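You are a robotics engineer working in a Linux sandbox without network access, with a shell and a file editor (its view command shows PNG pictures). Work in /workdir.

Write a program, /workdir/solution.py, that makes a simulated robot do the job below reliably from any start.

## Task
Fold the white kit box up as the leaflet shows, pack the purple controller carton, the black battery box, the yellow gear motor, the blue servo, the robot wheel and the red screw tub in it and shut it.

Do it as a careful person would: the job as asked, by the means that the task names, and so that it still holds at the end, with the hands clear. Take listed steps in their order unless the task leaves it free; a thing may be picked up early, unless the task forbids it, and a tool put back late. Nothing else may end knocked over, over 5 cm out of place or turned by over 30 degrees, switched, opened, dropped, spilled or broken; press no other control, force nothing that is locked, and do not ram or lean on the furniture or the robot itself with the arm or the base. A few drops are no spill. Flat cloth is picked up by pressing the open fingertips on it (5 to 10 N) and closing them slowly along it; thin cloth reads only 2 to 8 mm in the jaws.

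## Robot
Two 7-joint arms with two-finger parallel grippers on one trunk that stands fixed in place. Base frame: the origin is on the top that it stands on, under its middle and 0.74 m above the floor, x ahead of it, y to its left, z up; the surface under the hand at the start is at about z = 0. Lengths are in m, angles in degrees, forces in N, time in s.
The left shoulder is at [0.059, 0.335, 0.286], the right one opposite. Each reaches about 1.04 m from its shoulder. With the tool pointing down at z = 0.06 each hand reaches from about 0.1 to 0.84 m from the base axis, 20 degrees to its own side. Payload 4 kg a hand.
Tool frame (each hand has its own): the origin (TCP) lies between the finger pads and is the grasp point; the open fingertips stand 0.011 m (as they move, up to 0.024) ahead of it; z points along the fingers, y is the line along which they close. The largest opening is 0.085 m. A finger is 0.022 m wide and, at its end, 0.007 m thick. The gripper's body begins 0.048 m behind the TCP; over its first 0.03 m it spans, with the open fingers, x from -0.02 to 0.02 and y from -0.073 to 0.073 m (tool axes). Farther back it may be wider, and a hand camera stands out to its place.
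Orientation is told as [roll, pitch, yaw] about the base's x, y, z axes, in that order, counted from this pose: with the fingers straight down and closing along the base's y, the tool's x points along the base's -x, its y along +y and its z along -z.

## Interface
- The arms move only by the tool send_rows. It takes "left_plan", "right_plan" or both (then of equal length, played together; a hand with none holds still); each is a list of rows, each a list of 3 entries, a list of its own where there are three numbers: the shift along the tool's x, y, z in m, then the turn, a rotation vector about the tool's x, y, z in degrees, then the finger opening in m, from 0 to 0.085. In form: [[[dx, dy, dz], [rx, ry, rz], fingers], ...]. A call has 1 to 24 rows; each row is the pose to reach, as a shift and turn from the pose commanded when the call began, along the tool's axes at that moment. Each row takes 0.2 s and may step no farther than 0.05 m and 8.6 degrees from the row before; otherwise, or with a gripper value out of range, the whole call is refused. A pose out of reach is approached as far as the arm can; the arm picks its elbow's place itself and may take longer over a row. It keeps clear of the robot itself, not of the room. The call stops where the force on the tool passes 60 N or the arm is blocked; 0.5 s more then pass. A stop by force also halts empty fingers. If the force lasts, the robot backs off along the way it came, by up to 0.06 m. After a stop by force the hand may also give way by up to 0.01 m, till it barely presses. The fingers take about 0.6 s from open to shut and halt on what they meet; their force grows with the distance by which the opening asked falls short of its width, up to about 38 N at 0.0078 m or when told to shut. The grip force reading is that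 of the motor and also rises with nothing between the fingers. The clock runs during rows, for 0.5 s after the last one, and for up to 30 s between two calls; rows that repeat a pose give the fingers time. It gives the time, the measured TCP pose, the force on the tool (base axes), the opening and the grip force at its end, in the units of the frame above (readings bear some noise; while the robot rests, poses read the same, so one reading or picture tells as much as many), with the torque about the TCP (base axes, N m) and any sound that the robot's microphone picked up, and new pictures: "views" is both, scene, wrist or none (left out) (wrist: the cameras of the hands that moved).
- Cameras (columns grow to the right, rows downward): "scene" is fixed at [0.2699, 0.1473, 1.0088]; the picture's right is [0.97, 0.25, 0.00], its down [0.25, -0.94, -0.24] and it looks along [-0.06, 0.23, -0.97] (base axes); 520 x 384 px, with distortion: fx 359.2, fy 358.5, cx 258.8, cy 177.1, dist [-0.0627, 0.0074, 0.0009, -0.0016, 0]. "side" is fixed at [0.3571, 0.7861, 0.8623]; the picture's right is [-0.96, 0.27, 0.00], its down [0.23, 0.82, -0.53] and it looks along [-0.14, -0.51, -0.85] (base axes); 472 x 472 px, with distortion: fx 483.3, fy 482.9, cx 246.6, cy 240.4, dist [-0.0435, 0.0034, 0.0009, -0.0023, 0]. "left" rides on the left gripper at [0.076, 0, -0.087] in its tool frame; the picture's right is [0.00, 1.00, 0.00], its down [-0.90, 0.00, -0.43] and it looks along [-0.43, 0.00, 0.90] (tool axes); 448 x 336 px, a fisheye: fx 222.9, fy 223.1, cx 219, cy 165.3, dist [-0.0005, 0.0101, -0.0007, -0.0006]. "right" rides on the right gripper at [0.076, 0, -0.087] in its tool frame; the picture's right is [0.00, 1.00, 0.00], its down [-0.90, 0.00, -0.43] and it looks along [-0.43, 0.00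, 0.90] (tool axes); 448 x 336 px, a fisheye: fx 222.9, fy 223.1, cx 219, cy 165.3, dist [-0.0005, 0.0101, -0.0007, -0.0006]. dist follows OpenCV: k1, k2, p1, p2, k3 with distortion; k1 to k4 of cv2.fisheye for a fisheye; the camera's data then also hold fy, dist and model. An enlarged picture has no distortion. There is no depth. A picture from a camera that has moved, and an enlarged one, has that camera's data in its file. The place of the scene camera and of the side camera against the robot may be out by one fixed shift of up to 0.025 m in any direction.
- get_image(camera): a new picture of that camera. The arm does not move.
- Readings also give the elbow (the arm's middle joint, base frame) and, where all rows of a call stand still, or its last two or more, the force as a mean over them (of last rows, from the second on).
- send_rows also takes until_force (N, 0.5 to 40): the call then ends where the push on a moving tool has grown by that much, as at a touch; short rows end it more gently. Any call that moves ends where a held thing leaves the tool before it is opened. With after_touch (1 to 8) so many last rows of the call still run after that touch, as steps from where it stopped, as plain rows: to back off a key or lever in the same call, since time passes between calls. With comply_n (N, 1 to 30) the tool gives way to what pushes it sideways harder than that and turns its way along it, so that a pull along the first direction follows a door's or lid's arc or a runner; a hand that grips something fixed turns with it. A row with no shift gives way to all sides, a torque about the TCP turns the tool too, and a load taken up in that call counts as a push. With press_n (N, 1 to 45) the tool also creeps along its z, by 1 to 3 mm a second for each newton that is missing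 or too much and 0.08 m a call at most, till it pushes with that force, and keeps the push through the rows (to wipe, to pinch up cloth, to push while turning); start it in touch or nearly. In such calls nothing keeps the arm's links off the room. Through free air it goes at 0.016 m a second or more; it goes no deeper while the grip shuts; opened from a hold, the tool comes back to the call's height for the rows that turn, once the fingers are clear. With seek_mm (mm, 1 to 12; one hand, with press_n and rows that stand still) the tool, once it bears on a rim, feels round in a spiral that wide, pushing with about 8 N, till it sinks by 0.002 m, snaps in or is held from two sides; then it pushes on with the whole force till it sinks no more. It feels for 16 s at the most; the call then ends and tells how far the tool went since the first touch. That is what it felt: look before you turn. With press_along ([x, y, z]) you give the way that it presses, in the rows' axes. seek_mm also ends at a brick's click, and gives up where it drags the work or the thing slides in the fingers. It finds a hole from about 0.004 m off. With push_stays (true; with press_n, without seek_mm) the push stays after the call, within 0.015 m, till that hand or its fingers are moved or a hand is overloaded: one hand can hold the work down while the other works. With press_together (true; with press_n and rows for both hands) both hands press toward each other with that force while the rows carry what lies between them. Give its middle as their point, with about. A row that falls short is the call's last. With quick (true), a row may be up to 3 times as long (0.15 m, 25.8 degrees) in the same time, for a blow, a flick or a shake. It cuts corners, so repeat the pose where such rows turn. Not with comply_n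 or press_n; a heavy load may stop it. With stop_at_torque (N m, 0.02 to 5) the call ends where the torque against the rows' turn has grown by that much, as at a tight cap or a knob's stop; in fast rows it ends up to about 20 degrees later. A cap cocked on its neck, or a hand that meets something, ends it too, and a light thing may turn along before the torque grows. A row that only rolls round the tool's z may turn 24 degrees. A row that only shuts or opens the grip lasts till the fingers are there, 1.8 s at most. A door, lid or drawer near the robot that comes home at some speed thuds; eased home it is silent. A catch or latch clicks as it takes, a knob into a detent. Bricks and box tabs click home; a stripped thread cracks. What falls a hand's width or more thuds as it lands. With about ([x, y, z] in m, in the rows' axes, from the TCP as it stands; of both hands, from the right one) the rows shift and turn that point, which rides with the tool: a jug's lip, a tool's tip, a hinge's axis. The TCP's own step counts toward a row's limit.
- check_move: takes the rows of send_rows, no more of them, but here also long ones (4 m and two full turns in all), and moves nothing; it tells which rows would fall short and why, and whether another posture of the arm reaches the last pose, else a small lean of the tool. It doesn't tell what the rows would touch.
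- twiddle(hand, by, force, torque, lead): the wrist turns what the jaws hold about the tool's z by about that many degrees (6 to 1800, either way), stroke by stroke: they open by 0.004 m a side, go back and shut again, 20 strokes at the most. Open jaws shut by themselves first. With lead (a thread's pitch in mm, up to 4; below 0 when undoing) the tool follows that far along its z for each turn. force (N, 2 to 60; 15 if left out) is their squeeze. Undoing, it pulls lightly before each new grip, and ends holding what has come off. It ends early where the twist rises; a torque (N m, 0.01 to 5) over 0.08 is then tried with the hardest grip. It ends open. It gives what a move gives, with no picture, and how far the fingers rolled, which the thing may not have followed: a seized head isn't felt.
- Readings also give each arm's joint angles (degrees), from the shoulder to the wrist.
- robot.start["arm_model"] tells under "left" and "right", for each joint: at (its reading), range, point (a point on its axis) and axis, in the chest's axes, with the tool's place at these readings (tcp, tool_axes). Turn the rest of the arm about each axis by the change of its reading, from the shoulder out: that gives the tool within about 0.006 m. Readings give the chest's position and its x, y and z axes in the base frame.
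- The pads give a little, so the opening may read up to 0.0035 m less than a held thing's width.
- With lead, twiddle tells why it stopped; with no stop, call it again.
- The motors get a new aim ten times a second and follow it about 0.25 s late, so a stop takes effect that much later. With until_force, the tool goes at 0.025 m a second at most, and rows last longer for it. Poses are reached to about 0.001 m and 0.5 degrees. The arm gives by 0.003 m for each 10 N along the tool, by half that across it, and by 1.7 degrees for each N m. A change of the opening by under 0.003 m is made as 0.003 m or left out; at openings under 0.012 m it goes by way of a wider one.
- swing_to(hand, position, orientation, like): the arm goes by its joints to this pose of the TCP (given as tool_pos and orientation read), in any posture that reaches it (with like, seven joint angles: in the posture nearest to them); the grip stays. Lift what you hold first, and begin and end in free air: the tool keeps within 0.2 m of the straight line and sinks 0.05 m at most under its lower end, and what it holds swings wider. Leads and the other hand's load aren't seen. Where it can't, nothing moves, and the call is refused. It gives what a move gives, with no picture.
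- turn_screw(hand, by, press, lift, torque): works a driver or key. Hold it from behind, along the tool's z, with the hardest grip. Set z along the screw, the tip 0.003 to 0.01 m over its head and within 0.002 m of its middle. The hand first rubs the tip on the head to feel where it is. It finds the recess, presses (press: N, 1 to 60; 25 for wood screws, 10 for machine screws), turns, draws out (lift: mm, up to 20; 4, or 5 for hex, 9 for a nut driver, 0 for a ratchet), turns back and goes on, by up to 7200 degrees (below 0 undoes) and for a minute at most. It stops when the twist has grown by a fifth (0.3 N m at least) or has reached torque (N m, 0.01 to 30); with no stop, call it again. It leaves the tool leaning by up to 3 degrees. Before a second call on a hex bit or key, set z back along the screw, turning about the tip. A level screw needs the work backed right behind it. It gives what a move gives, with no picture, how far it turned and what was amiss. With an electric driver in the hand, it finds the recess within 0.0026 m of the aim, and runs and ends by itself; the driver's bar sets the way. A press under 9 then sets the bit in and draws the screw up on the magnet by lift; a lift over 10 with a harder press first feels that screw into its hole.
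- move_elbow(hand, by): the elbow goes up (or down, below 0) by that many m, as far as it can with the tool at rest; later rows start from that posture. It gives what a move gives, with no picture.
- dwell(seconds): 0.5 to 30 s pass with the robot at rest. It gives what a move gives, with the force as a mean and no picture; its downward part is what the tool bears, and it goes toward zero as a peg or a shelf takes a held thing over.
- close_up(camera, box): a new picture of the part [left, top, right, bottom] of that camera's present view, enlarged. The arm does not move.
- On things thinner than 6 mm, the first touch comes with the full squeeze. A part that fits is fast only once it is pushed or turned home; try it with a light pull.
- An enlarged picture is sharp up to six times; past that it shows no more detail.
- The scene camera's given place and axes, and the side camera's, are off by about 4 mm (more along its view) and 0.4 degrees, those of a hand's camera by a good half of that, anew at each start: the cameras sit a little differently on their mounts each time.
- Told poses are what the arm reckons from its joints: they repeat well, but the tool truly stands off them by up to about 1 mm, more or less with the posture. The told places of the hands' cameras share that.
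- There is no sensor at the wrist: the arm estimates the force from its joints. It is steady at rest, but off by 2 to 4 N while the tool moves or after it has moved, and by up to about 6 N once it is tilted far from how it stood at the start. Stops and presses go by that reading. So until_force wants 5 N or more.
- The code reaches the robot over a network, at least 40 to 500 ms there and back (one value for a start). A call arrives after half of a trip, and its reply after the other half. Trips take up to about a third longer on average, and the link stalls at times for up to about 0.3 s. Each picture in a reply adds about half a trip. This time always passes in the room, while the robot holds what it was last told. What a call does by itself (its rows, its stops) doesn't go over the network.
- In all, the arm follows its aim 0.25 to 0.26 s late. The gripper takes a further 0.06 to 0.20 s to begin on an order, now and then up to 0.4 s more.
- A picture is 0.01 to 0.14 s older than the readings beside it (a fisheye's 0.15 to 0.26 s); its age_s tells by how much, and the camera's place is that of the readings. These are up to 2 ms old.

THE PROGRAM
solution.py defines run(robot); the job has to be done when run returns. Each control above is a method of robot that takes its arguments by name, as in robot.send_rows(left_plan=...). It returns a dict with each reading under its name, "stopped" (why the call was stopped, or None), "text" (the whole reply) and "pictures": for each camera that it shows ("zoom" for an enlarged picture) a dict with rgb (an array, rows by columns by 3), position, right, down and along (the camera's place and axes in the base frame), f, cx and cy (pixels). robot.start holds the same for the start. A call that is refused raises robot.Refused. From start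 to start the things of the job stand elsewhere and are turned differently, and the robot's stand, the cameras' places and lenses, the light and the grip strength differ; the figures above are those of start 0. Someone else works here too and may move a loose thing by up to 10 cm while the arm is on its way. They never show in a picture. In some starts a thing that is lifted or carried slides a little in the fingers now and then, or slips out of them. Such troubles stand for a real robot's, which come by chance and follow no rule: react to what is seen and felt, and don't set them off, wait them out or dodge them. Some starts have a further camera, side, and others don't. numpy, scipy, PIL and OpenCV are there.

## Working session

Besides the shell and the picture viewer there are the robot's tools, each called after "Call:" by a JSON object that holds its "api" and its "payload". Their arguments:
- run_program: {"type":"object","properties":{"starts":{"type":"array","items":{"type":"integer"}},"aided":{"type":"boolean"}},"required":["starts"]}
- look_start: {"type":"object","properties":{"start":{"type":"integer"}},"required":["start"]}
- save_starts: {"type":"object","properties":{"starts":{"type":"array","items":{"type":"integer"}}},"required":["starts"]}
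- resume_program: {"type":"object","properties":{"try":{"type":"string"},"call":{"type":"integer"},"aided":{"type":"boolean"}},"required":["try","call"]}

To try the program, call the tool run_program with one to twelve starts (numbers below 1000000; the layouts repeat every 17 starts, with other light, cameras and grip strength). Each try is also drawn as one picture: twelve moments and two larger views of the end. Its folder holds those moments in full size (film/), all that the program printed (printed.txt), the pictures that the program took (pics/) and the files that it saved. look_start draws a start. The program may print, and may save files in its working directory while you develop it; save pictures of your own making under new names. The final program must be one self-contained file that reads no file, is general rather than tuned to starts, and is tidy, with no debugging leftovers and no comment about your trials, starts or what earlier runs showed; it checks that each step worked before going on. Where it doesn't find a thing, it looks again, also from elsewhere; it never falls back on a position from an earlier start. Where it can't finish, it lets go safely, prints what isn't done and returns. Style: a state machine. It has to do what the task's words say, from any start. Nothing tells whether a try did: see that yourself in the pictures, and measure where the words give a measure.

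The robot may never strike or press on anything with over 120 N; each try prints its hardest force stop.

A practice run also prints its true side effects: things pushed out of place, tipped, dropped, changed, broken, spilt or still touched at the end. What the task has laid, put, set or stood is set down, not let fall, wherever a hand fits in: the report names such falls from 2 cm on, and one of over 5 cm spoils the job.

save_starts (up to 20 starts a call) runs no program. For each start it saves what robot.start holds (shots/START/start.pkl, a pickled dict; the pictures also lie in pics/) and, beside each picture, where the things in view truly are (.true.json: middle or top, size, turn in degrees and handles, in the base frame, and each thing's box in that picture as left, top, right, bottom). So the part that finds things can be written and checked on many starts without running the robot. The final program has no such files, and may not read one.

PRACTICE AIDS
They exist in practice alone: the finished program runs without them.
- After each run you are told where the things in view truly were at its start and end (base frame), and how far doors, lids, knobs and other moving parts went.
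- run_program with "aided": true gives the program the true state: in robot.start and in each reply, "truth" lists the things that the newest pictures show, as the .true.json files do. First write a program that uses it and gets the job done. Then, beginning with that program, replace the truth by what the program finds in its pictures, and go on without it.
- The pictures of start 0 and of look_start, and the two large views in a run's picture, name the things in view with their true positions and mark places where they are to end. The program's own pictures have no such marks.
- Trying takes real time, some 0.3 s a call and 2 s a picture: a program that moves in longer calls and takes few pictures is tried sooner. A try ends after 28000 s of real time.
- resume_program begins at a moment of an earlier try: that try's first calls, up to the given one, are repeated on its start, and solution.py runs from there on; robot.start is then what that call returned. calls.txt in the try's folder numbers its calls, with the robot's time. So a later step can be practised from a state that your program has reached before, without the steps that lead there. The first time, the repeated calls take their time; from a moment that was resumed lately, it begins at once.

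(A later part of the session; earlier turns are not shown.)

```bash
cd /workdir && cat src/37_pictures.py src/38_tracking.py
```

```text
# ---------------------------------------------------------------- pictures

TABLE_TINT = vec(0.537, 0.69, 0.582)
# The middle and spread of each paint's hue, and its least saturation.
HUES = {"red": (358, 14, 0.3), "orange": (27, 11, 0.3), "yellow": (50, 11, 0.3), "blue": (226, 22, 0.19),
        "purple": (275, 24, 0.26)}
POLE_SPHERES = np.array([(0, 0, z, 0.05) for z in (0.02, 0.06)] + [(x, 0, 0.09, 0.042) for x in (-0.09, -0.04, 0.025)]
                        + [(*MAST(Z * z), 0.028) for z in np.arange(0, 0.8, 0.03)])
BASE_SPHERES = np.array([(x, y, z, 0.053 if z < 0.2 else 0.068) for x, y in ARM_FOOT.values()
                         for z in np.arange(0.01, 0.32, 0.04)])


def ramp(values, zero, width):
    return np.clip((values - zero) / width, -1, 1)


def table_gains(rgb):
    """The gains that make the card white, judged by the table's colour; None if too little of it shows."""
    colour = cv2.blur(rgb.astype(np.float32), (5, 5))[::3, ::3]
    green = colour[(colour[..., 1] > 1.04 * colour[..., 0] + 1) & (colour[..., 1] > 1.1 * colour[..., 2])]
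    return TABLE_TINT / np.median(green, 0) if len(green) > 800 else None


class View:
    """A picture with its camera, and what its pixels say for or against each paint."""

    def __init__(self, camera, picture, gains, robot_spheres):
        self.camera, self.fisheye = camera, picture.get("model") == "fisheye"
        self.told = self.frame = Frame(picture["position"], np.array([picture[k] for k in ("right", "down", "along")]).T)
        self.focus, self.middle = vec(picture["f"], picture.get("fy", picture["f"])), vec(picture["cx"], picture["cy"])
        self.dist = np.array(picture.get("dist", np.zeros(5)), float)
        self.colour = cv2.GaussianBlur((picture["rgb"] * gains).astype(np.float32), (0, 0), 0.6)
        self.size, self.contrast = self.colour.shape[1::-1], self.colour[..., 1] - self.colour[..., 0]
        red, green, blue = np.moveaxis(cv2.GaussianBlur(self.colour, (0, 0), 0.6) + 0.02, 2, 0)
        self.rays = self.coarse_rays()
        rim = self.enlarged(self.rays[..., 2] < 0.47)
        self.green = np.minimum(ramp(np.log(green / red), 0.11, 0.05), ramp(np.log(green / blue), 0.03, 0.05))
        self.green[rim | (green < 0.17)] = -1
        self.robot = self.covered_by(robot_spheres) | rim

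    def coarse_rays(self):
        lens = np.array([[self.focus[0], 0, self.middle[0]], [0, self.focus[1], self.middle[1]], [0, 0, 1]])
        grid = np.stack(np.meshgrid(*[np.arange(1.5, n, 4) for n in self.size]), -1)
        flat = (cv2.fisheye if self.fisheye else cv2).undistortPoints(grid.reshape(-1, 1, 2), lens, self.dist)
        return unit(np.c_[flat[:, 0], np.ones(len(flat))]).reshape(*grid.shape[:2], 3).astype(np.float32)

    def enlarged(self, coarse_mask):
        return cv2.resize(coarse_mask.astype(np.uint8), self.size, interpolation=cv2.INTER_NEAREST) > 0

    def covered_by(self, spheres):
        centres = self.frame.local(spheres[:, :3])
        beyond = dot(centres, centres) - spheres[:, 3] ** 2
        near = self.rays @ centres[beyond > 0].T.astype(np.float32) > np.sqrt(beyond[beyond > 0])
        return self.enlarged(ndimage.binary_dilation(near.any(-1)))

    def off(self, table):
        """The pixels that look past the table."""
        rays = self.rays @ self.frame.axes.T
        ground = self.frame.origin + rays * (self.frame.origin[2] / np.maximum(-rays[..., 2:], 1e-3))
        return self.enlarged((table.distance(ground * (1, 1, 0)) > -0.004) | (rays[..., 2] > -0.05))

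    def lens(self, local):
        x, y, z = np.moveaxis(local, -1, 0)
        if self.fisheye:
            radius = np.hypot(x, y) + 1e-9
            angle = np.arctan2(radius, z)
            scale = angle * np.polyval([*self.dist[::-1], 1], np.minimum(angle, 1.4) ** 2) / radius
            u, v = x * scale, y * scale
        else:
            (k1, k2, p1, p2, k3), u, v = self.dist, x / np.maximum(z, 0.02), y / np.maximum(z, 0.02)
            square = np.minimum(u * u + v * v, 2.0)
            scale = 1 + square * (k1 + square * (k2 + square * k3))
            u, v = (u * (scale + 2 * p1 * v + 2 * p2 * u) + p2 * square, v * (scale + 2 * p2 * u + 2 * p1 * v) + p1 * square)
        return np.clip(np.stack([u, v], -1) * self.focus + self.middle, -3000, 3000)

    def pixels(self, points):
        return self.lens(self.frame.local(points))

    @staticmethod
    def sample(image, pixels, outside=0.0):
        return cv2.remap(image, pixels.astype(np.float32), None, cv2.INTER_LINEAR, None, cv2.BORDER_CONSTANT, outside)

    def mask(self, outlines):
        mask, ends = np.zeros(self.size[::-1], np.uint8), np.cumsum([len(outline) for outline in outlines])
        for corners in np.split(self.pixels(np.concatenate(outlines)), ends[:-1]):
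            cv2.fillPoly(mask, [np.int32(corners * 8 + 0.5)], 1, shift=3)
        return mask

    def evidence(self, paint, unsure):
        """From 1 for a pixel of this paint to -1 for another; 0 where it is unsure, unless the table shows."""
        hue, saturation, value = np.moveaxis(cv2.cvtColor(self.colour, cv2.COLOR_RGB2HSV), 2, 0)
        plain, hidden = np.minimum(-self.green, ramp(saturation, 0.3, -0.06)), self.robot
        if paint == "card":
            verdict = np.where(self.green > 0, -self.green, np.maximum(np.minimum(plain, ramp(value, 0.45, 0.1)), 0))
        elif paint == "grey":
            verdict = cv2.morphologyEx(np.minimum(plain, ramp(value, 0.8, -0.08)), cv2.MORPH_CLOSE, self.brush(0.05))
            verdict = np.minimum(verdict, -self.green)
        elif paint == "black":
            shade = value / np.maximum(cv2.morphologyEx(value, cv2.MORPH_CLOSE, self.brush(0.05)), 0.55)
            verdict = np.minimum(np.maximum(plain, ramp(value, 0.25, -0.05)), ramp(np.maximum(shade, 1.3 * value), 0.67, -0.08))
            verdict = cv2.morphologyEx(verdict, cv2.MORPH_CLOSE, self.brush(0.009))
        else:
            middle, spread, palest = HUES[paint]
            verdict = np.minimum.reduce([ramp(saturation, np.where(hidden, 0.5, palest), 0.06), ramp(value, 0.2, 0.05),
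                                         ramp(np.abs(wrap(hue - middle)), spread, -3)])
            verdict = np.maximum(verdict, self.hulls(verdict > 0))
            hidden = hidden & (verdict < 0)
        return np.where((hidden | unsure) & (self.green < 0), 0, verdict).astype(np.float32)

    def brush(self, size):
        """A square of about this size on the table."""
        return np.ones((2 * round(size / 2 * self.focus[0] / self.frame.origin[2]) + 1,) * 2)

    def hulls(self, mask):
        """1 within the hull of each patch, which takes in its print and labels, and -1 outside."""
        filled, joined = np.zeros(mask.shape, np.uint8), cv2.morphologyEx(np.uint8(mask), cv2.MORPH_CLOSE, self.brush(0.008))
        for patch in cv2.findContours(joined, cv2.RETR_EXTERNAL, cv2.CHAIN_APPROX_SIMPLE)[0]:
            cv2.fillConvexPoly(filled, cv2.convexHull(patch), 1)
        return cv2.erode(filled, np.ones((3, 3))) * 2.0 - 1

    def ground(self, pixel, height):
        """Where the sight through a pixel comes down to a height."""
        ray = self.frame.axes @ self.rays[int(pixel[1] / 4), int(pixel[0] / 4)]
        return self.frame.origin + ray * (self.frame.origin[2] - height) / max(-ray[2], 1e-3)


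class Shape:
    """Flat painted outlines in a thing's own frame."""

    def __init__(self, parts):
        self.outlines = collections.defaultdict(list)
        for paint, outline in parts:
            self.outlines[paint].append(outline)
        self.paint = parts[0][0]
        self.radius = max(np.linalg.norm(outline[:, :2], axis=1).max() for _, outline in parts)
        self.cell = np.clip(self.radius / 10, 0.003, 0.01)

    def placed(self, frame, paint=None):
        return [frame(outline) for name, outlines in self.outlines.items() if paint in (None, name) for outline in outlines]

    def layers(self, thickness):
        layers = collections.defaultdict(list)
        for paint, outlines in self.outlines.items():
            for outline in outlines:
                layers[paint, int(outline[:, 2].mean() / thickness)].append(outline)
        return layers


def slab(x0, x1, y0, y1, z=0.0):
    return dense_outline(np.array([(x0, y0, z), (x1, y0, z), (x1, y1, z), (x0, y1, z)], float), 0.03)


def prism(paint, outline, height):
    return [(paint, outline + Z * z) for z in np.linspace(0.003, 0.003 + height, 4)]


def disc(radius, z):
    return np.array([(*polar(radius, angle), z) for angle in range(0, 360, 20)])


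def box_shape(folds):
    frames = panel_frames(Frame(), folds)
    return Shape([("card", frames[name](rim)) for name, rim in RIMS.items()])


class Judge:
    """Scores placed shapes against some views."""

    def __init__(self, views, unsure):
        self.views, self.unsure, self.known = views, [unsure(view) for view in views], {}

    def evidence(self, paint):
        if paint not in self.known:
            self.known[paint] = [view.evidence(paint, unsure) for view, unsure in zip(self.views, self.unsure)]
        return zip(self.views, self.known[paint])

    def tally(self, shape, frame):
        """The sum of the evidence under the shape, and the sum of its sizes."""
        under = [image[view.mask(shape.placed(frame, paint)) > 0]
                 for paint in shape.outlines for view, image in self.evidence(paint)]
        return sum(float(values.sum()) for values in under), sum(float(np.abs(values).sum()) for values in under)

    def score(self, shape, frame):
        return self.tally(shape, frame)[0]

    def climb(self, shape, frame, step, finest=0.0008):
        """The best frame near this one."""
        best = self.score(shape, frame)
        while step > finest:
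            moves = np.r_[np.eye(3), -np.eye(3)] * (step, step, np.degrees(step / shape.radius))
            improved = False
            for move in moves:
                trial = frame.moved(*move)
                score = self.score(shape, trial)
                if score > best:
                    best, frame, improved = score, trial, True
            step = step if improved else step / 2
        return frame

    def ground_map(self, paint, points):
        """The least evidence that any view has for each point of a grid."""
        seen = np.array([view.sample(image, view.pixels(points)) for view, image in self.evidence(paint)])
        least = np.where(np.abs(seen) > 0.05, seen, 2).min(0)
        return np.where(least < 2, least, 0).astype(np.float32)

    def search(self, shape, centre, reach, count):
        """The likeliest frames of a shape within reach of a place: its paint ends at its outline and has no gaps."""
        cell = shape.cell
        half, span = int(shape.radius / cell) + 4, int(reach / cell)
        ticks = np.arange(-span - half, span + half + 1) * cell
        layers = shape.layers(0.045)
        heights = {key: np.concatenate(outlines)[:, 2].mean() for key, outlines in layers.items()}
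        maps = {key: self.ground_map(key[0], np.stack(np.meshgrid(centre[0] + ticks, centre[1] + ticks, [z]), -1)[:, :, 0])
                for key, z in heights.items()}
        yaws, scores = np.arange(0, 360, 6 if shape.radius > 0.1 else 15), []
        for yaw in yaws:
            stamps = {key: np.zeros((2 * half + 1,) * 2, np.float32) for key in layers}
            for key, stamp in stamps.items():
                for outline in layers[key]:
                    cv2.fillPoly(stamp, [np.int32(((outline @ turn(Z, yaw).T)[:, :2] / cell + half) * 8)], 1, shift=3)
            whole, score, block = np.max(list(stamps.values()), 0), 0, np.ones((5, 5))
            for key, stamp in stamps.items():
                rim = stamp * (1 - cv2.erode(whole, block)) - cv2.dilate(stamp, block) * (1 - whole)
                score += cv2.matchTemplate(maps[key], rim, cv2.TM_CCORR)
                score += cv2.matchTemplate(np.minimum(maps[key], 0), stamp, cv2.TM_CCORR)
            scores.append(score)
        scores = np.array(scores)
        peaks = np.argwhere(scores == ndimage.maximum_filter(scores, (7, 9, 9), mode=("wrap", "nearest", "nearest")))
        peaks = peaks[np.argsort(-scores[tuple(peaks.T)])[:count]]
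        return [Frame.on_table(centre[0] + (i - span) * cell, centre[1] + (j - span) * cell, yaws[k]) for k, j, i in peaks]

    def outline_score(self, shape, frame):
        """The same measure as in the search, taken in the pictures themselves."""
        score, block = 0.0, np.ones((9, 9))
        for paint in shape.outlines:
            for view, image in self.evidence(paint):
                mask = view.mask(shape.placed(frame, paint))
                score += image[cv2.erode(mask, block) < mask].sum() - image[cv2.dilate(mask, block) > mask].sum()
                score += np.minimum(image[mask > 0], 0).sum()
        return score

    def candidates(self, shape, centre, reach, count):
        """Frames that a shape may have within reach of a place, the best first."""
        frames = [self.climb(shape, frame, shape.cell, shape.cell / 3) for frame in self.search(shape, centre, reach, count)]
        return sorted(frames, key=lambda frame: -self.outline_score(shape, frame))

    def find(self, shape, centre, reach, count=3):
        return self.climb(shape, self.candidates(shape, centre, reach, count)[0], shape.cell / 3, 0.0004)

    def patches(self, shape):
        """The places of the patches that have a shape's paint and about its size."""
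        for view, image in self.evidence(shape.paint):
            _, _, stats, middles = cv2.connectedComponentsWithStats(np.uint8(image > 0))
            for area, middle in zip(stats[1:, cv2.CC_STAT_AREA], middles[1:]):
                frame = Frame(view.ground(middle, 0.018) * (1, 1, 0))
                if area > 15 and 0.4 < area / max(view.mask(shape.placed(frame)).sum(), 1) < 2.2:
                    yield frame

    def fit(self, shape, place):
        """The best frame of a small shape near a place."""
        frames = [self.climb(shape, place.moved(0, 0, yaw), 0.004, 0.0015) for yaw in range(0, 360, 45)]
        return self.climb(shape, max(frames, key=lambda frame: self.score(shape, frame)), 0.001, 0.0004)

    def coverage(self, shape, frame):
        """How well a shape of one paint is borne out (up to 1) by the view that does so best."""
        best = 0.0
        for view, image in self.evidence(shape.paint):
            mask = view.mask(shape.placed(frame))
            ring = image[cv2.dilate(mask, np.ones((9, 9))) > cv2.dilate(mask, np.ones((3, 3)))]
            best = max(best, (image[mask > 0].sum() - np.maximum(ring + 0.3, 0).sum()) / max(int(mask.sum()), 30))
        return best


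# ---------------------------------------------------------------- following the box

CAMERAS = ("scene", "side", "left", "right")
CREASES = [name for name in PANELS if name != "floor"]
MOUNT_SPREAD = {"scene": (0.013, 0.45), "side": (0.013, 0.45), "left": (0.0025, 0.25), "right": (0.0025, 0.25)}
POSTURE_SPREAD = {"scene": (0.0003, 0.01), "side": (0.0003, 0.01), "left": (0.0005, 0.08), "right": (0.0005, 0.08)}


def edge_samples():
    """Points along the panels' edges: their panel, place and direction."""
    names, points, tangents = [], [], []
    for name, panel in PANELS.items():
        rim = dense_outline(panel.outline, 0.008)
        steps = np.roll(rim, -1, 0) - rim
        long = np.linalg.norm(steps, axis=1) > 0.004
        names += [name] * long.sum()
        points.append((rim + steps / 2)[long])
        tangents.append(unit(steps[long]))
    return names, np.concatenate(points), np.concatenate(tangents)


EDGE_PANELS, EDGE_POINTS, EDGE_TANGENTS = edge_samples()
EDGE_CARRIED = np.array([[carried_by(name, [crease]) for crease in CREASES] for name in EDGE_PANELS])


def six(spread):
    return np.repeat([spread[0], np.radians(spread[1])], 3)


class Tracker:
    """The box's place, its creases and the cameras' mounts, fitted together to the card's outline on the table."""

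    def __init__(self):
        self.state = np.zeros(3 + len(CREASES) + 6 * len(CAMERAS))
        self.cov = np.diag(np.r_[np.ones(3), np.full(len(CREASES), np.radians(0.7)),
                                 np.ravel([six(MOUNT_SPREAD[camera]) for camera in CAMERAS])] ** 2)

    @property
    def box(self):
        return Frame.on_table(*self.state[:2], np.degrees(self.state[2]))

    @property
    def folds(self):
        return dict(zip(CREASES, np.degrees(self.state[3:])))

    def doubt(self, crease=None):
        """How unsure a crease's angle is, or else the place of the card's far ends."""
        spread = np.sqrt(np.diag(self.cov))
        return np.degrees(spread[3 + CREASES.index(crease)]) if crease else np.linalg.norm(spread[:3] * (1, 1, 0.2))

    def reset(self, index, value, spread):
        self.state[index], self.cov[index], self.cov[:, index] = value, 0, 0
        self.cov[index, index] = spread ** 2

    def put_box(self, frame, spread):
        for index, value in enumerate((*frame.origin[:2], np.radians(frame.yaw))):
            self.reset(index, value, spread * (5 if index == 2 else 1))

    def put_folds(self, folds, spread):
        for name, angle in folds.items():
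            self.reset(3 + CREASES.index(name), np.radians(angle), np.radians(spread))

    def loosen(self, shift, bend):
        bends = np.radians(bend) * np.where(np.abs(self.state[3:3 + len(CREASES)]) > 0.05, 1, 0.3)
        self.cov += np.diag(np.r_[shift, shift, 5 * shift, bends, np.tile(six((0.00005, 0.005)), len(CAMERAS))] ** 2)

    @staticmethod
    def mount_index(view):
        return 3 + len(CREASES) + 6 * CAMERAS.index(view.camera) + np.arange(6)

    def aim(self, view, extra=0.0):
        error = self.state[self.mount_index(view)] + extra
        view.frame = view.told @ Frame(error[:3], Rotation.from_rotvec(error[3:]).as_matrix())

    def edges(self):
        """The edge samples in the base frame: places, directions, their panels' normals, and how the state moves them."""
        frames, box = panel_frames(self.box, self.folds), self.box
        axes = np.array([frames[name].axes for name in EDGE_PANELS])
        points = np.einsum("nij,nj->ni", axes, EDGE_POINTS) + [frames[name].origin for name in EDGE_PANELS]
        pivots = np.array([frames[name].axes @ np.cross(PANELS[name].outward, Z) for name in CREASES])
        centres = np.array([frames[name](PANELS[name].crease) for name in CREASES])
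        bending = np.cross(pivots, points[:, None] - centres) * EDGE_CARRIED[..., None]
        sliding = np.stack([X + 0 * points, Y + 0 * points, np.cross(Z, points - box.origin)], 1)
        return points, np.einsum("nij,nj->ni", axes, EDGE_TANGENTS), axes[:, :, 2], np.concatenate([sliding, bending], 1)

    @staticmethod
    def measure(view, card, outlines, edges, reach):
        """For the outline's samples that a view shows: how far outside the seen edge lies (px), and the slopes of that."""
        points, tangents, faces, motions = edges
        local = view.frame.local(points)
        pixels = view.lens(local)
        slopes = np.stack([view.lens(local + 1e-4 * axis) - pixels for axis in np.eye(3)], -1) / 1e-4
        along = unit(np.einsum("nij,nj->ni", slopes, tangents @ view.frame.axes))
        normals = along[:, ::-1] * (1, -1)
        thickness = np.abs(dot(normals, np.einsum("nij,nj->ni", slopes, faces @ view.frame.axes))) * CARD / 2
        mask = view.mask(outlines).astype(np.float32)
        covered = [view.sample(mask, (pixels + side * 2.5 * normals)[None], 1.0)[0] for side in (1, -1)]
        normals = normals * np.sign(covered[1] - covered[0])[:, None]
        keep = np.flatnonzero((np.abs(covered[1] - covered[0]) > 0.9) & (local[:, 2] > 0.03))
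        if not len(keep):
            return np.zeros(0), np.zeros((0, motions.shape[1] + 6)), np.zeros(0)
        offsets = np.arange(-reach - 3, reach + 3.1, 0.5)
        line = pixels[keep, None] + (thickness[keep, None] + offsets)[..., None] * normals[keep, None]
        profile = sum(view.sample(view.contrast, line + aside * along[keep, None]) for aside in (-1.5, 0, 1.5)) / 3
        rise = np.gradient(profile, axis=1)
        inside, outside = view.sample(card, line), view.sample(view.green, line)
        valid = (inside[:, :-12] > 0.3) & (outside[:, 12:] > 0.3)
        strength = np.where(valid, rise[:, 6:-6], 0) * np.exp(-0.5 * (offsets[6:-6] / reach) ** 2)
        found = strength.max(1) > 0.008
        window = strength.argmax(1)[:, None] + 6 + np.arange(-4, 5)
        peak = np.take_along_axis(rise, window, 1)
        peak = np.maximum(peak - 0.4 * peak[:, 4:5], 0) + 1e-9
        misses = (dot(peak, offsets[window]) / peak.sum(1))[found]
        keep = keep[found]
        pull = np.einsum("ni,nij->nj", normals[keep], slopes[keep])
        slope = np.c_[np.einsum("nj,nkj->nk", pull @ view.frame.axes.T, motions[keep]), -pull, np.cross(pull, local[keep])]
        return misses, slope, np.hypot(0.5, 0.0005 * np.linalg.norm(pull, axis=1))

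    def update(self, judge):
        """Take a judge's views in; gives the number of edge samples that fit."""
        seen = list(judge.evidence("card"))
        size, own = len(self.state), 3 + len(CREASES)
        prior = np.r_[self.state, np.zeros(6 * len(seen))]
        trust = np.diag(np.r_[np.zeros(size), np.ravel([six(POSTURE_SPREAD[view.camera]) for view, _ in seen]) ** -2.0])
        trust[:size, :size] = np.linalg.inv(self.cov)
        state = prior.copy()
        for reach in (11, 8, 6, 4, 3, 2.5, 2.5):
            information, gradient, fitting = trust.copy(), trust @ (prior - state), 0
            edges, outlines = self.edges(), box_shape(self.folds).placed(self.box)
            for k, (view, card) in enumerate(seen):
                posture = size + 6 * k + np.arange(6)
                self.aim(view, state[posture])
                misses, slope, noise = self.measure(view, card, outlines, edges, reach)
                index, slope = np.r_[:own, self.mount_index(view), posture], np.c_[slope, slope[:, own:]]
                weights = 0.3 / noise ** 2 / (1 + (misses / (0.4 * reach)) ** 2) ** 2
                information[np.ix_(index, index)] += (slope.T * weights) @ slope
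                gradient[index] += slope.T @ (weights * misses)
                fitting += np.sum(np.abs(misses) < 1.2)
            cov = np.linalg.inv(information)
            state += cov @ gradient
            self.state = state[:size].copy()
        self.cov = cov[:size, :size]
        return fitting
```

```bash
cd /workdir && cat src/39_room.py src/35_placing.py; ./F.sh 049 start19; ./F.sh 049 start20
```

```text
# ---------------------------------------------------------------- the room

LEAFLET_SLOPE = Frame((0, -0.0965, 0), turn(X, 63))
LEAFLET = Shape([("card", LEAFLET_SLOPE(slab(-0.21, 0.21, y, y + 0.0495))) for y in np.arange(6) * 0.0495]
                + [("card", slab(-0.21, 0.21, -0.0965, 0.0965, 0.002))])
TRAY = Shape([("grey", slab(-0.095, 0.095, -0.125, 0.125, 0.008))])
SERVO_OUTLINE = np.c_[[-16, 16, 20, 16, -8, -16, -20], [-17, -17, 4, 10, 14.5, 11, 4], np.zeros(7)] / 1000
LOOKS = {
    "purple controller carton": Shape(prism("purple", slab(-0.027, 0.027, -0.017, 0.017), 0.018)),
    "black battery box": Shape(prism("black", slab(-0.026, 0.026, -0.014, 0.014), 0.017)),
    "yellow gear motor": Shape(prism("yellow", slab(-0.017, 0.017, -0.011, 0.011), 0.019)),
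    "blue servo": Shape(prism("blue", SERVO_OUTLINE, 0.016) + [("card", slab(-0.013, 0.013, -0.014, 0.001, 0.019))]),
    "robot wheel": Shape([("orange", disc(0.015, 0.021))]),
    "red screw tub": Shape([("red", disc(0.0185, z)) for z in (0.018, 0.022)]),
}
MAP_STEP = 0.005
MAP_TICKS = np.arange(-1.3, 1.3, MAP_STEP)
MAP_GRID = np.stack(np.meshgrid(MAP_TICKS, MAP_TICKS, [0.0]), -1)[:, :, 0]


def table_map(views):
    """The cells of the map where some view shows the bare table."""
    bare = np.zeros(MAP_GRID.shape[:2], bool)
    for view in views:
        offsets = MAP_GRID - view.frame.origin
        steep = np.linalg.norm(offsets, axis=-1) < 3.6 * view.frame.origin[2]
        bare |= (view.sample(view.green, view.pixels(MAP_GRID)) > 0.5) & steep & (offsets @ view.frame.axes[:, 2] > 0)
    return ndimage.binary_opening(bare, np.ones((2, 2)))


def table_block(bare):
    """The table as the narrowest rectangle round its bare cells and the robot's feet."""
    regions = ndimage.label(ndimage.binary_dilation(ndimage.binary_opening(bare, np.ones((5, 5))), iterations=45))[0]
    cells = MAP_GRID[bare & (regions == np.bincount(regions[bare & (regions > 0)]).argmax())][::3]
    frames = [Frame.on_table(0, 0, yaw) for yaw in np.arange(0, 180, 0.5)]
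    frame = min(frames, key=lambda f: np.ptp(np.percentile(cells @ f.axes[:, 1], (0.3, 99.7))))
    feet = frame.local([(x, y, 0) for x, y in ARM_FOOT.values()])
    low, high = np.percentile(frame.local(cells), (0.2, 99.8), 0)
    return Block(frame, np.minimum(low, feet.min(0) - 0.1 * X) - Z, np.maximum(high, feet.max(0) + 0.1 * X) + Z)


class Heaps:
    """An obstacle: whatever lies on some cells of the map, taken to be of one height."""

    def __init__(self, cells, top):
        self.top = top
        self.field = ((ndimage.distance_transform_edt(~cells) - ndimage.distance_transform_edt(cells)) * MAP_STEP
                      if cells.any() else np.ones(cells.shape))

    def distance(self, points):
        cells = np.clip((points[..., :2] - MAP_TICKS[0]) / MAP_STEP + 0.5, 0, len(MAP_TICKS) - 1).astype(int)
        a, b = self.field[cells[..., 1], cells[..., 0]], points[..., 2] - self.top
        return np.hypot(np.maximum(a, 0), np.maximum(b, 0)) + np.minimum(np.maximum(a, b), 0)


def map_cells(outlines):
    cells = np.zeros(MAP_GRID.shape[:2], np.uint8)
    for outline in outlines:
        cv2.fillPoly(cells, [np.int32((outline[:, :2] - MAP_TICKS[0]) / MAP_STEP + 0.5)], 1)
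    return cells > 0


def walls_round(table, leaflet, tray):
    """The table stands in a corner: one wall is behind the leaflet, the other at the end away from the tray."""
    back = np.sign(table.frame.axes[:, 1] @ leaflet.axes[:, 1])
    far = -np.sign(table.frame.local(tray.origin)[0] - table.frame.local(leaflet.origin)[0])
    return {"back of the room": Block(table.frame, vec(-3, back * table.half[1], -3), vec(3, back * 3, 3)),
            "end of the room": Block(table.frame, vec(far * table.half[0], -3, -3), vec(far * 3, 3, 3))}


class Eyes:
    """Takes pictures and keeps what they show: the table, what stands on it, and the box."""

    def __init__(self, robot, hands):
        self.robot, self.hands, self.tracker, self.gains = robot, hands, Tracker(), {}
        self.fixed = [camera for camera in robot.start["pictures"] if camera not in HANDS]
        self.table = self.tray = self.leaflet = self.votes = None
        self.items = {}

    def view(self, camera, picture):
        gains = table_gains(picture["rgb"])
        gains = self.gains.get(camera, np.full(3, 1 / 210)) if gains is None else gains
        self.gains[camera] = (gains + self.gains.get(camera, gains)) / 2
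        arms = [np.c_[self.hands.spheres(hand)[0], ARM_RADII] for hand in HANDS]
        view = View(camera, picture, self.gains[camera], np.concatenate([POLE_SPHERES, BASE_SPHERES, *arms]))
        self.tracker.aim(view)
        return view

    def look(self, *cameras):
        return [self.view(camera, self.robot.get_image(camera=camera)["pictures"][camera]) for camera in cameras]

    def judge(self, views, *things):
        """A judge that is unsure of what lies past the table or on these things (shape, frame)."""
        outlines = [outline for shape, frame in things for outline in shape.placed(frame)]
        return Judge(views, lambda view: view.off(self.table) | (bool(outlines) and view.mask(outlines) > 0))

    def box_judge(self, views):
        return self.judge(views, (TRAY, self.tray), (LEAFLET, self.leaflet))

    def find_item(self, name, views, near, reach):
        """Look for a thing to pack in one view after the other, note where it is and tell whether it was seen."""
        shape = LOOKS[name]
        for view in views:
            judge = self.judge([view])
            frames = [judge.fit(shape, place) for place in judge.patches(shape) if np.linalg.norm(place.origin - near) < reach]
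            rated = [(judge.coverage(shape, frame), frame) for frame in frames]
            coverage, frame = max(rated, key=lambda pair: pair[0], default=(0, None))
            if coverage > (0.45 if np.linalg.norm(near - view.frame.origin) < 0.35 else 0.6):
                self.items[name] = frame
                return True
        return False

    def find_all(self, views):
        """Find the table, the tray with its things, the leaflet and the blank."""
        self.table, blank = table_block(table_map(views)), box_shape({})
        middle, across, judge = self.table.frame.origin, self.table.frame.axes[:, 1], self.judge(views)
        vivid = [place.origin for shape in LOOKS.values() if shape.paint != "black" for place in judge.patches(shape)]
        self.tray, pairs = judge.find(TRAY, *((np.median(vivid, 0), 0.15) if vivid else (middle, 0.8))), []

        def candidates(shape, *others):
            """A leaflet stands with its face to the table's middle."""
            frames = self.judge(views, (TRAY, self.tray), *others).candidates(shape, middle, 0.75, 6)
            return sorted(frames, key=lambda f: shape is LEAFLET and (f.origin - middle) @ across * (f.axes[:, 1] @ across) < 0)

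        for first, second in ((blank, LEAFLET), (LEAFLET, blank)):
            for frame in candidates(first)[:2 if first is blank else 1]:
                other = candidates(second, (first, frame))[0]
                both = Shape([("card", outline) for outline in first.placed(frame) + second.placed(other)])
                pairs.append((judge.score(both, Frame()), *((frame, other) if first is blank else (other, frame))))
        _, box, self.leaflet = max(pairs, key=lambda pair: pair[0])
        self.tracker = Tracker()
        self.tracker.put_box(self.box_judge(views).climb(blank, box, 0.004), 0.01)
        self.tracker.update(self.box_judge(views))
        for view in views:
            self.tracker.aim(view)

    def obstacles(self, views):
        """All that the arms and the card must keep off, from views in which the blank lies flat."""
        blank, bare = (box_shape({}), self.tracker.box), table_map(views)
        self.table = table_block(bare)
        self.leaflet = self.judge(views, (TRAY, self.tray), blank).climb(LEAFLET, self.leaflet, 0.008)
        self.tray = self.judge(views, (LEAFLET, self.leaflet), blank).climb(TRAY, self.tray, 0.004)
        things = [blank, (TRAY, self.tray), (LEAFLET, self.leaflet)]
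        shown = np.any([view.sample(1 - (view.robot | unsure).astype(np.float32), view.pixels(MAP_GRID)) > 0.9
                        for view, unsure in zip(views, self.judge(views, *things).unsure)], 0)
        known = map_cells([outline for shape, frame in things for outline in shape.placed(frame)])
        known |= clearance(STAND, MAP_GRID[:, :, None]) < 0.01
        other = ~bare & ~ndimage.binary_dilation(known) & (self.table.distance(MAP_GRID) < -0.015)
        heaps = ndimage.binary_opening(other & shown, np.ones((4, 4))) | ndimage.binary_opening(other, np.ones((14, 14)))
        return {"leaflet": Block(self.leaflet @ LEAFLET_SLOPE, vec(-0.21, 0, -0.1), vec(0.21, 0.297, 0.002)),
                "leaflet's foot": Block(self.leaflet, vec(-0.21, -0.0965, 0), vec(0.21, 0.0965, 0.004)),
                "tray": Block(self.tray, vec(-0.095, -0.125, 0), vec(0.095, 0.125, 0.024)),
                "heaps": Heaps(heaps, 0.08), **walls_round(self.table, self.leaflet, self.tray)}

    def expect(self, outcomes, head_start=1.0):
        """Take the last of a step's outcomes to be so, till the votes of the pictures overtake it."""
        self.votes = np.r_[np.zeros(len(outcomes) - 1), head_start]
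        self.tracker.put_folds(outcomes[-1], 7)

    def follow_box(self, views, outcomes=None, reach=0.16):
        """Update the box from new views and, after a step, weigh its outcomes: gives "seen", "unseen" or "lost"."""
        tracker, judge = self.tracker, self.box_judge(views)
        tracker.loosen(0.0003, 0.4)
        shapes = [box_shape({**tracker.folds, **outcome}) for outcome in outcomes or [{}]]
        votes = self.votes if outcomes else np.zeros(1)

        def tried(frame):
            for step in (0.006, 0.002):
                shape = shapes[np.argmax(votes + [judge.score(shape, frame) for shape in shapes])]
                frame = judge.climb(shape, frame, step)
            score, size = judge.tally(shape, frame)
            return score, size, frame, shape

        score, size, frame, shape = tried(tracker.box)
        if size > 600 and score < 0.9 * size:
            frames = judge.candidates(shape, frame.origin, reach, 8)
            others = map(tried, [frame for frame in frames if abs(wrap(frame.yaw - tracker.box.yaw)) < 100][:2])
            score, size, frame, shape = max([(score + 0.02 * size, size, frame, shape), *others], key=lambda t: t[0])
        if size < 600 or score < 0.85 * size:
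            return "unseen" if size < 600 else "lost"
        moved = np.linalg.norm(frame(FLOOR_CORNERS) - tracker.box(FLOOR_CORNERS), axis=1).max()
        if moved > 0.004 and score - judge.score(shape, tracker.box) > 0.015 * size:
            tracker.put_box(frame, 0.004)
        if outcomes:
            self.votes = votes + [judge.score(shape, frame) for shape in shapes]
            if votes.argmax() != self.votes.argmax():
                tracker.put_folds(outcomes[self.votes.argmax()], 7)
        return "seen" if tracker.update(judge) > 25 else "unseen"




# ---------------------------------------------------------------- where the box should lie

GOOD_MERIT, CARD_MARGIN = 0.008, 0.007
PIXEL, CELL, YAW_STEP = 0.0025, 5, 5.0
SWING_ARM, LONG_CARRY = 0.2, 0.45
LONGEST_DRAG, DRAG_SLIP = 0.1, 1.5


def slide_frames(start, goal, step=0.02):
    """The box's frames on a straight way from start to goal."""
    swing = wrap(goal.yaw - start.yaw)
    count = int(max(np.linalg.norm(goal.origin - start.origin), 0.3 * np.radians(abs(swing))) / step) + 2
    return [Frame.on_table(*(start.origin + share * (goal.origin - start.origin))[:2], start.yaw + share * swing)
            for share in np.linspace(0, 1, count)]


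def frames_along(corners, step):
    return corners[:1] + [frame for a, b in zip(corners, corners[1:]) for frame in slide_frames(a, b, step)[1:]]


class Lattice:
    """Places and turns of the box all over the table, and the shortest free slide to each of them."""

    def __init__(self, box, room, table, rim, may_turn):
        self.base, self.border = Frame(box.origin, table.frame.axes), int(0.36 / PIXEL)
        self.yaws = box.yaw - self.base.yaw + (np.arange(-200, 201, YAW_STEP) if may_turn else np.zeros(1))
        ends = np.array([[-1], [1]]) * (table.half[:2] - 0.06) - table.frame.local(box.origin)[:2]
        first, last = (np.array([np.minimum(ends[0], 0), np.maximum(ends[1], 0)]) / (CELL * PIXEL)).astype(int)
        self.span, home = CELL * (last - first) + 1, (len(self.yaws) // 2, *-first)
        ticks = [np.arange(CELL * a - self.border, CELL * b + self.border + 1) * PIXEL for a, b in zip(first, last)]
        ground = self.base(np.stack(np.meshgrid(*ticks, [0.006], indexing="ij"), -1))
        self.low, self.footing = clearance(room, ground), -table.distance(ground[:, :, 0])
        self.high = np.minimum(self.low, clearance(STAND, ground))
        self.room = self.room_for(rim, FLOOR_CORNERS)
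        passable = self.room >= CARD_MARGIN
        near_home = tuple(slice(max(i - 2, 0), i + 3) for i in home)
        passable[near_home] |= self.room[near_home] >= self.room[home]
        regions = ndimage.label(passable, np.ones((3, 3, 3)))[0]
        self.nodes = np.argwhere(regions == regions[home])
        self.marks = (self.nodes - home) * (SWING_ARM * np.radians(YAW_STEP), CELL * PIXEL, CELL * PIXEL)
        pairs = spatial.cKDTree(self.nodes).query_pairs(1.8, output_type="ndarray").T
        tight = 1 + 150 * np.maximum(0.02 - self.at_nodes(self.room), 0)
        lengths = np.linalg.norm(self.marks[pairs[0]] - self.marks[pairs[1]], axis=1) * tight[pairs].mean(0)
        graph = sparse.coo_matrix((lengths, pairs), (len(self.nodes),) * 2)
        start = np.abs(self.marks).sum(1).argmin()
        self.way, self.before = sparse.csgraph.dijkstra(graph, False, start, True)

    def at_nodes(self, volume):
        return volume[tuple(self.nodes.T)]

    def least_under(self, field, points):
        least = np.ones((len(self.yaws), *(self.span // CELL + 1)))
        points = points[np.unique((points[:, :2] / 0.008).round(), axis=0, return_index=True)[1]]
        for layer, yaw in zip(least, self.yaws):
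            for i, j, _ in (points @ turn(Z, yaw).T / PIXEL).round().astype(int) + self.border:
                np.minimum(layer, field[i:i + self.span[0]:CELL, j:j + self.span[1]:CELL], out=layer)
        return least

    def room_for(self, points, backed):
        """The room round card points, flat ones passing under the robot's feet, and the table left round others."""
        raised = points[:, 2] > 0.006
        return np.minimum.reduce([self.least_under(self.low, points[~raised]), self.least_under(self.high, points[raised]),
                                  self.least_under(self.footing, backed)])

    def frame(self, node):
        return self.base.moved(*self.marks[node, 1:], self.yaws[self.nodes[node, 0]])

    def around(self, frame, radius):
        swing = SWING_ARM * np.radians(wrap(self.yaws[self.nodes[:, 0]] + self.base.yaw - frame.yaw))
        offsets = np.c_[swing, self.marks[:, 1:] - self.base.local(frame.origin)[:2]]
        return np.flatnonzero(np.linalg.norm(offsets, axis=1) < radius)

    def path(self, node):
        """The corners of the slide to a node."""
        chain = [node]
        while self.before[chain[-1]] >= 0:
            chain.append(self.before[chain[-1]])
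        chain, corners = chain[::-1], [0]
        room = self.at_nodes(self.room)[chain]
        while corners[-1] < len(chain) - 1:
            a = corners[-1]
            for b in range(len(chain) - 1, a, -1):
                line = np.linspace(self.nodes[chain[a]], self.nodes[chain[b]], 2 * (b - a) + 1)
                passed = ndimage.map_coordinates(self.room, line.T, order=1, mode="nearest").min()
                if b == a + 1 or (passed > min(room[a:b + 1].min(), 0.02) - 0.002 and abs(line[-1, 0] - line[0, 0]) < 20):
                    corners.append(b)
                    break
        return [self.frame(chain[i]) for i in corners]


class Placer:
    """Judges where on the table the box gives the arms room for what comes next."""

    def __init__(self, planner):
        self.planner, self.table, self.ahead, folds = planner, None, {}, {}
        self.tray, self.goal, self.pickers = None, None, dict.fromkeys(KINDS, HANDS)
        for name in itertools.chain(*STAGES):
            self.ahead[name] = Step(name, folds)
            folds.update(outcomes(name)[-1])

    def plan(self, step, box, joints_now=None, rough=False):
        """The hands' parts in a step where the box lies: (merit, worker, holder), or None."""
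        sweep = box(step.sweep)
        room = min(clearance(self.planner.room, sweep), clearance(STAND, sweep[sweep[:, 2] > 0.006]))
        if room < 0.005 or self.table.distance(box(step.backing)).max() > 0:
            return None
        work, hold = step.rough if rough else (step.work, step.hold)
        if hold:
            plan = self.planner.together(work, hold, box, joints_now, 2 if rough else 8)
        else:
            choice = self.planner.alone(work, box, joints_now, self.pickers.get(step.name, HANDS))
            plan = choice and (merit(choice.room, choice.price), choice, None)
        if plan and step.name == "back wall":
            sequel = self.plan(self.ahead["lid"], box, rough=rough)
            plan = sequel and (min(plan[0], sequel[0] - 0.002), *plan[1:])
        return plan and (min(plan[0], room + 0.002), *plan[1:])

    def prospect(self, box, stages, rough):
        """About how many of the coming steps can be made where the box lies, the roomy ones counting more."""
        total = 0.0
        for stage in stages:
            plans = [self.plan(self.ahead[name], box, rough=rough) for name in stage]
            merits = np.array([plan[0] for plan in plans if plan and plan[0] > 0])
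            carry = max(np.linalg.norm(box.origin - self.tray.origin) - LONG_CARRY, 0)
            weight = 0.3 / (1 + 8 * carry) if stage[0] in KINDS else 1
            total += np.minimum(0.2 + 70 * merits, 0.8 + 12 * merits).sum() * weight
            rough = True
            if len(merits) < len(stage):
                break
        return total

    def goals(self, lattice, stages, toil):
        """Nodes of the lattice at which the job can go on, the best first; the search widens till it finds a good one."""
        fits = [lattice.room_for(self.ahead[name].sweep, self.ahead[name].backing) for name in stages[0]]
        fits = np.clip([lattice.at_nodes(np.minimum(fit, lattice.room)) - 0.004 for fit in fits], 0, 0.012).sum(0)
        rated = {}

        def rate(nodes, count, reach=1.0):
            nodes = np.array([node for node in nodes if fits[node] > 0 and node not in rated], int)
            chance = fits[nodes] * np.exp(-toil[nodes] / reach)
            for node in nodes[np.argsort(self.planner.random.exponential(size=len(nodes)) / chance)[:count]]:
                rated[node] = self.prospect(lattice.frame(node), stages, True)
            return sorted((node for node in rated if rated[node] > 0), key=lambda node: toil[node] - rated[node])

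        if self.goal:
            rate(lattice.around(self.goal, 0.02), 8)
        for count, reach in ((70, 0.3), (140, 0.6), (400, 3.0), (1200, 9.0)):
            best = rate(range(len(fits)), count, reach)
            for rank in (2, 1, 0, 0)[max(3 - len(best), 0):] if best else ():
                best = rate(lattice.around(lattice.frame(best[rank]), 0.035), 8)
            if best and rated[best[0]] > 0.8 - count / 1000:
                break
        return best

    def move(self, box, folds, stages, joints_now=None):
        """The best slide for the coming steps, as far as one grip can take it: (frames, choice), or None."""
        grips = wall_grips(folds)
        lattice = Lattice(box, self.planner.room, self.table, rim_points(Frame(), folds), grips is not None)
        goals = self.goals(lattice, stages, (2 if grips else 5) * lattice.way)
        for node in goals[:6]:
            corners, self.goal = lattice.path(node), lattice.frame(node)
            frames = frames_along(corners, 0.02) if grips else frames_along(corners[:2], 0.01)[:round(LONGEST_DRAG / 0.01) + 1]
            for share in (1, 0.8, 0.6, 0.4, 0.2) if len(frames) > 1 else ():
                part = frames[:max(2, round(share * len(frames)))]
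                overshot = Frame(box.origin + DRAG_SLIP * (part[-1].origin - box.origin), box.axes)
                options = grips.carried(part[:-1:2] + part[-1:]) if grips else holds(FLOOR_SPOTS, []).carried([box, overshot])
                choice = self.planner.alone(options, Frame(), joints_now)
                if choice:
                    return part, choice
        return None
# runs/049_start19 
  NO SIDE
 survey:@0 rs@27 ls@44 lbe@59 rfe@75 lfe@91 slide:@107 rbe@120 fw@136 iw@151 seat:@162 
  !!-> FAILED fw=51/? wt=50/? iw=49/? pinch 0.0061 moved 2,1  votes [-7945     0 -3188 -8342]
 iw@171 seat:@182 
  sound click, click
 tf@190 rw@205 lw@221 seek:@237 
  ?item motor left False [0.57  0.662 0.   ]
  ?item motor right False [0.57  0.662 0.   ]
  ?item motor right False [0.57  0.662 0.   ]
 +pcc@253 
  ?item carton left True err -0.4,8.1,0
 +bs@271 
  ?item servo left False [0.295, 0.254, 0.01]
 seek:@288 
  ?item servo left False [0.295, 0.254, 0.01]
  ?item servo left False [0.295, 0.254, 0.01]
 +ygm@300 
  ?item motor left False [0.57  0.662 0.   ]
 seek:@303 +ygm@307 
  ?item motor left False [0.57  0.662 0.   ]
 seek:@310 +ygm@314 
  ?item motor left False [0.57  0.662 0.   ]
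 seek:@317 +ygm@322 
  ?item motor left False [0.57  0.662 0.   ]
 seek:@326 +ygm@332 
  ?item motor left False [0.57  0.662 0.   ]
 seek:@337 +ygm@341 
  ?item motor left False [0.57  0.662 0.   ]
 seek:@344 +ygm@349 
  ?item motor left False [0.57  0.662 0.   ]
 seek:@352 +rw@357 +ygm@380 +rst@398 slide:@415 +bbb@424 
  ?item box left False [0.253, 0.317, 0.011]
 seek:@442 count:@446 
  ?item box right True err -82.2,-50.8,18
 bw@451 
  !!-> FAILED bw=4/? pinch 0.06 moved 21,0  votes [     0  -7421 -12024  -3145]
 bw@464 
  !!-> FAILED bw=4/? pinch 0.06 moved 23,0  votes [     0  -7086 -12154  -3343]
 bw@476 
  !!-> FAILED bw=6/? pinch 0.06 moved 20,0  votes [     0  -7516 -11939  -2926]
 bw@488 
  !!-> FAILED bw=5/? pinch 0.0605 moved 21,0  votes [     0  -8381 -12843  -3293]
 bw@500 
  !!-> FAILED bw=5/? pinch 0.0605 moved 20,-1  votes [     0  -8909 -13574  -3706]
 give_up:@513 
  Not done: back wall, lid
  END t=1121
# runs/049_start20 
  NO SIDE
 survey:@0 rs@30 ls@46 lbe@61 rfe@77 slide:@93 lfe@104 rbe@120 
  stopped send_rows stopped in row 5 (left hand): the held thing left the tool; the commanded pose is now the measured one
 fw@137 iw@152 seat:@163 
  sound click, click
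 slide:@171 lw@182 tf@197 rw@211 seek:@227 +bs@231 +pcc@249 +ygm@267 
  ?item motor left True err 7.4,4.3,0
  ?item motor left False [0.27  0.247 0.   ]
 seek:@287 +rst@291 slide:@309 
  ?lesc seen box 282,370,-8 d0.8 err 0.2,-4.3,0.2 wt=54/94 iw=95/86
 +bbb@318 
  ?item box left False [0.536, 0.562, 0.013]
 seek:@321 +bbb@325 
  ?lesc seen box 282,371,-8 d0.7 err 0.1,-3.6,0.3 wt=53/94 iw=95/86
 +rw@342 
  ?lesc seen box 281,371,-8 d0.8 err 0.7,-4.9,0.3 wt=51/94 iw=95/86
 count:@359 
  ?lesc seen box 277,372,-9 d0.8 err 0.2,-4.0,0.6 wt=45/94 iw=95/86
 bw@363 
  ?lesc seen box 277,372,-9 d0.7 err 0.1,-4.0,0.5
  !!-> FAILED bw=1/? pinch 0.0604 moved 27,0  votes [ -526     0 -4925 -1040]
 bw@375 
  !!-> FAILED bw=1/? pinch 0.06 moved 24,0  votes [ -480     0 -4687 -1111]
 bw@387 
  !!-> FAILED bw=3/? pinch 0.06 moved 24,1  votes [ -509     0 -4832 -1145]
 bw@399 
  !!-> FAILED bw=7/? pinch 0.0604 moved 17,0  votes [ -702     0 -4718  -848]
 bw@412 l@423 
  !!-> FAILED bw=81/? ld=51/? tf=62/? pinch 0.0 moved 27,3  votes [-25566 -23157 -19596 -17929      0  -4555  -5634]
 slide:@439 
  ?lesc seen box 248,301,81 d1.5 err 34.6,18.2,88.8 wt=18/96 iw=90/83 ld=53/40 ls=83/91 lfe=83/90 lbe=81/90
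 slide:@449 
  lid: no free way for the arms
 recover:@449 
  ?lerisc seen box 246,300,82 d1.4 err 33.4,19.9,89.4 wt=18/96 iw=90/83 ls=80/91 lfe=83/90 lbe=82/90
 slide:@453 
  lid: no free way for the arms
 recover:@453 
  ?lerisc seen box 245,300,82 d1.4 err 33.1,20.8,89.6 wt=18/96 iw=90/83 ls=80/91 lfe=83/90 lbe=83/90
 slide:@456 
  lid: no free way for the arms
 recover:@456 
  ?lerisc seen box 240,298,82 d1.0 err 30.7,25.1,89.9 fw=81/90 wt=18/96 iw=90/83 ls=81/91 lfe=82/90
 slide:@459 
  move None
 slide:@459 
  move None
 slide:@459 
  move None
 slide:@459 
  move None
 give_up:@459 
  Not done: lid
  END t=1082
```

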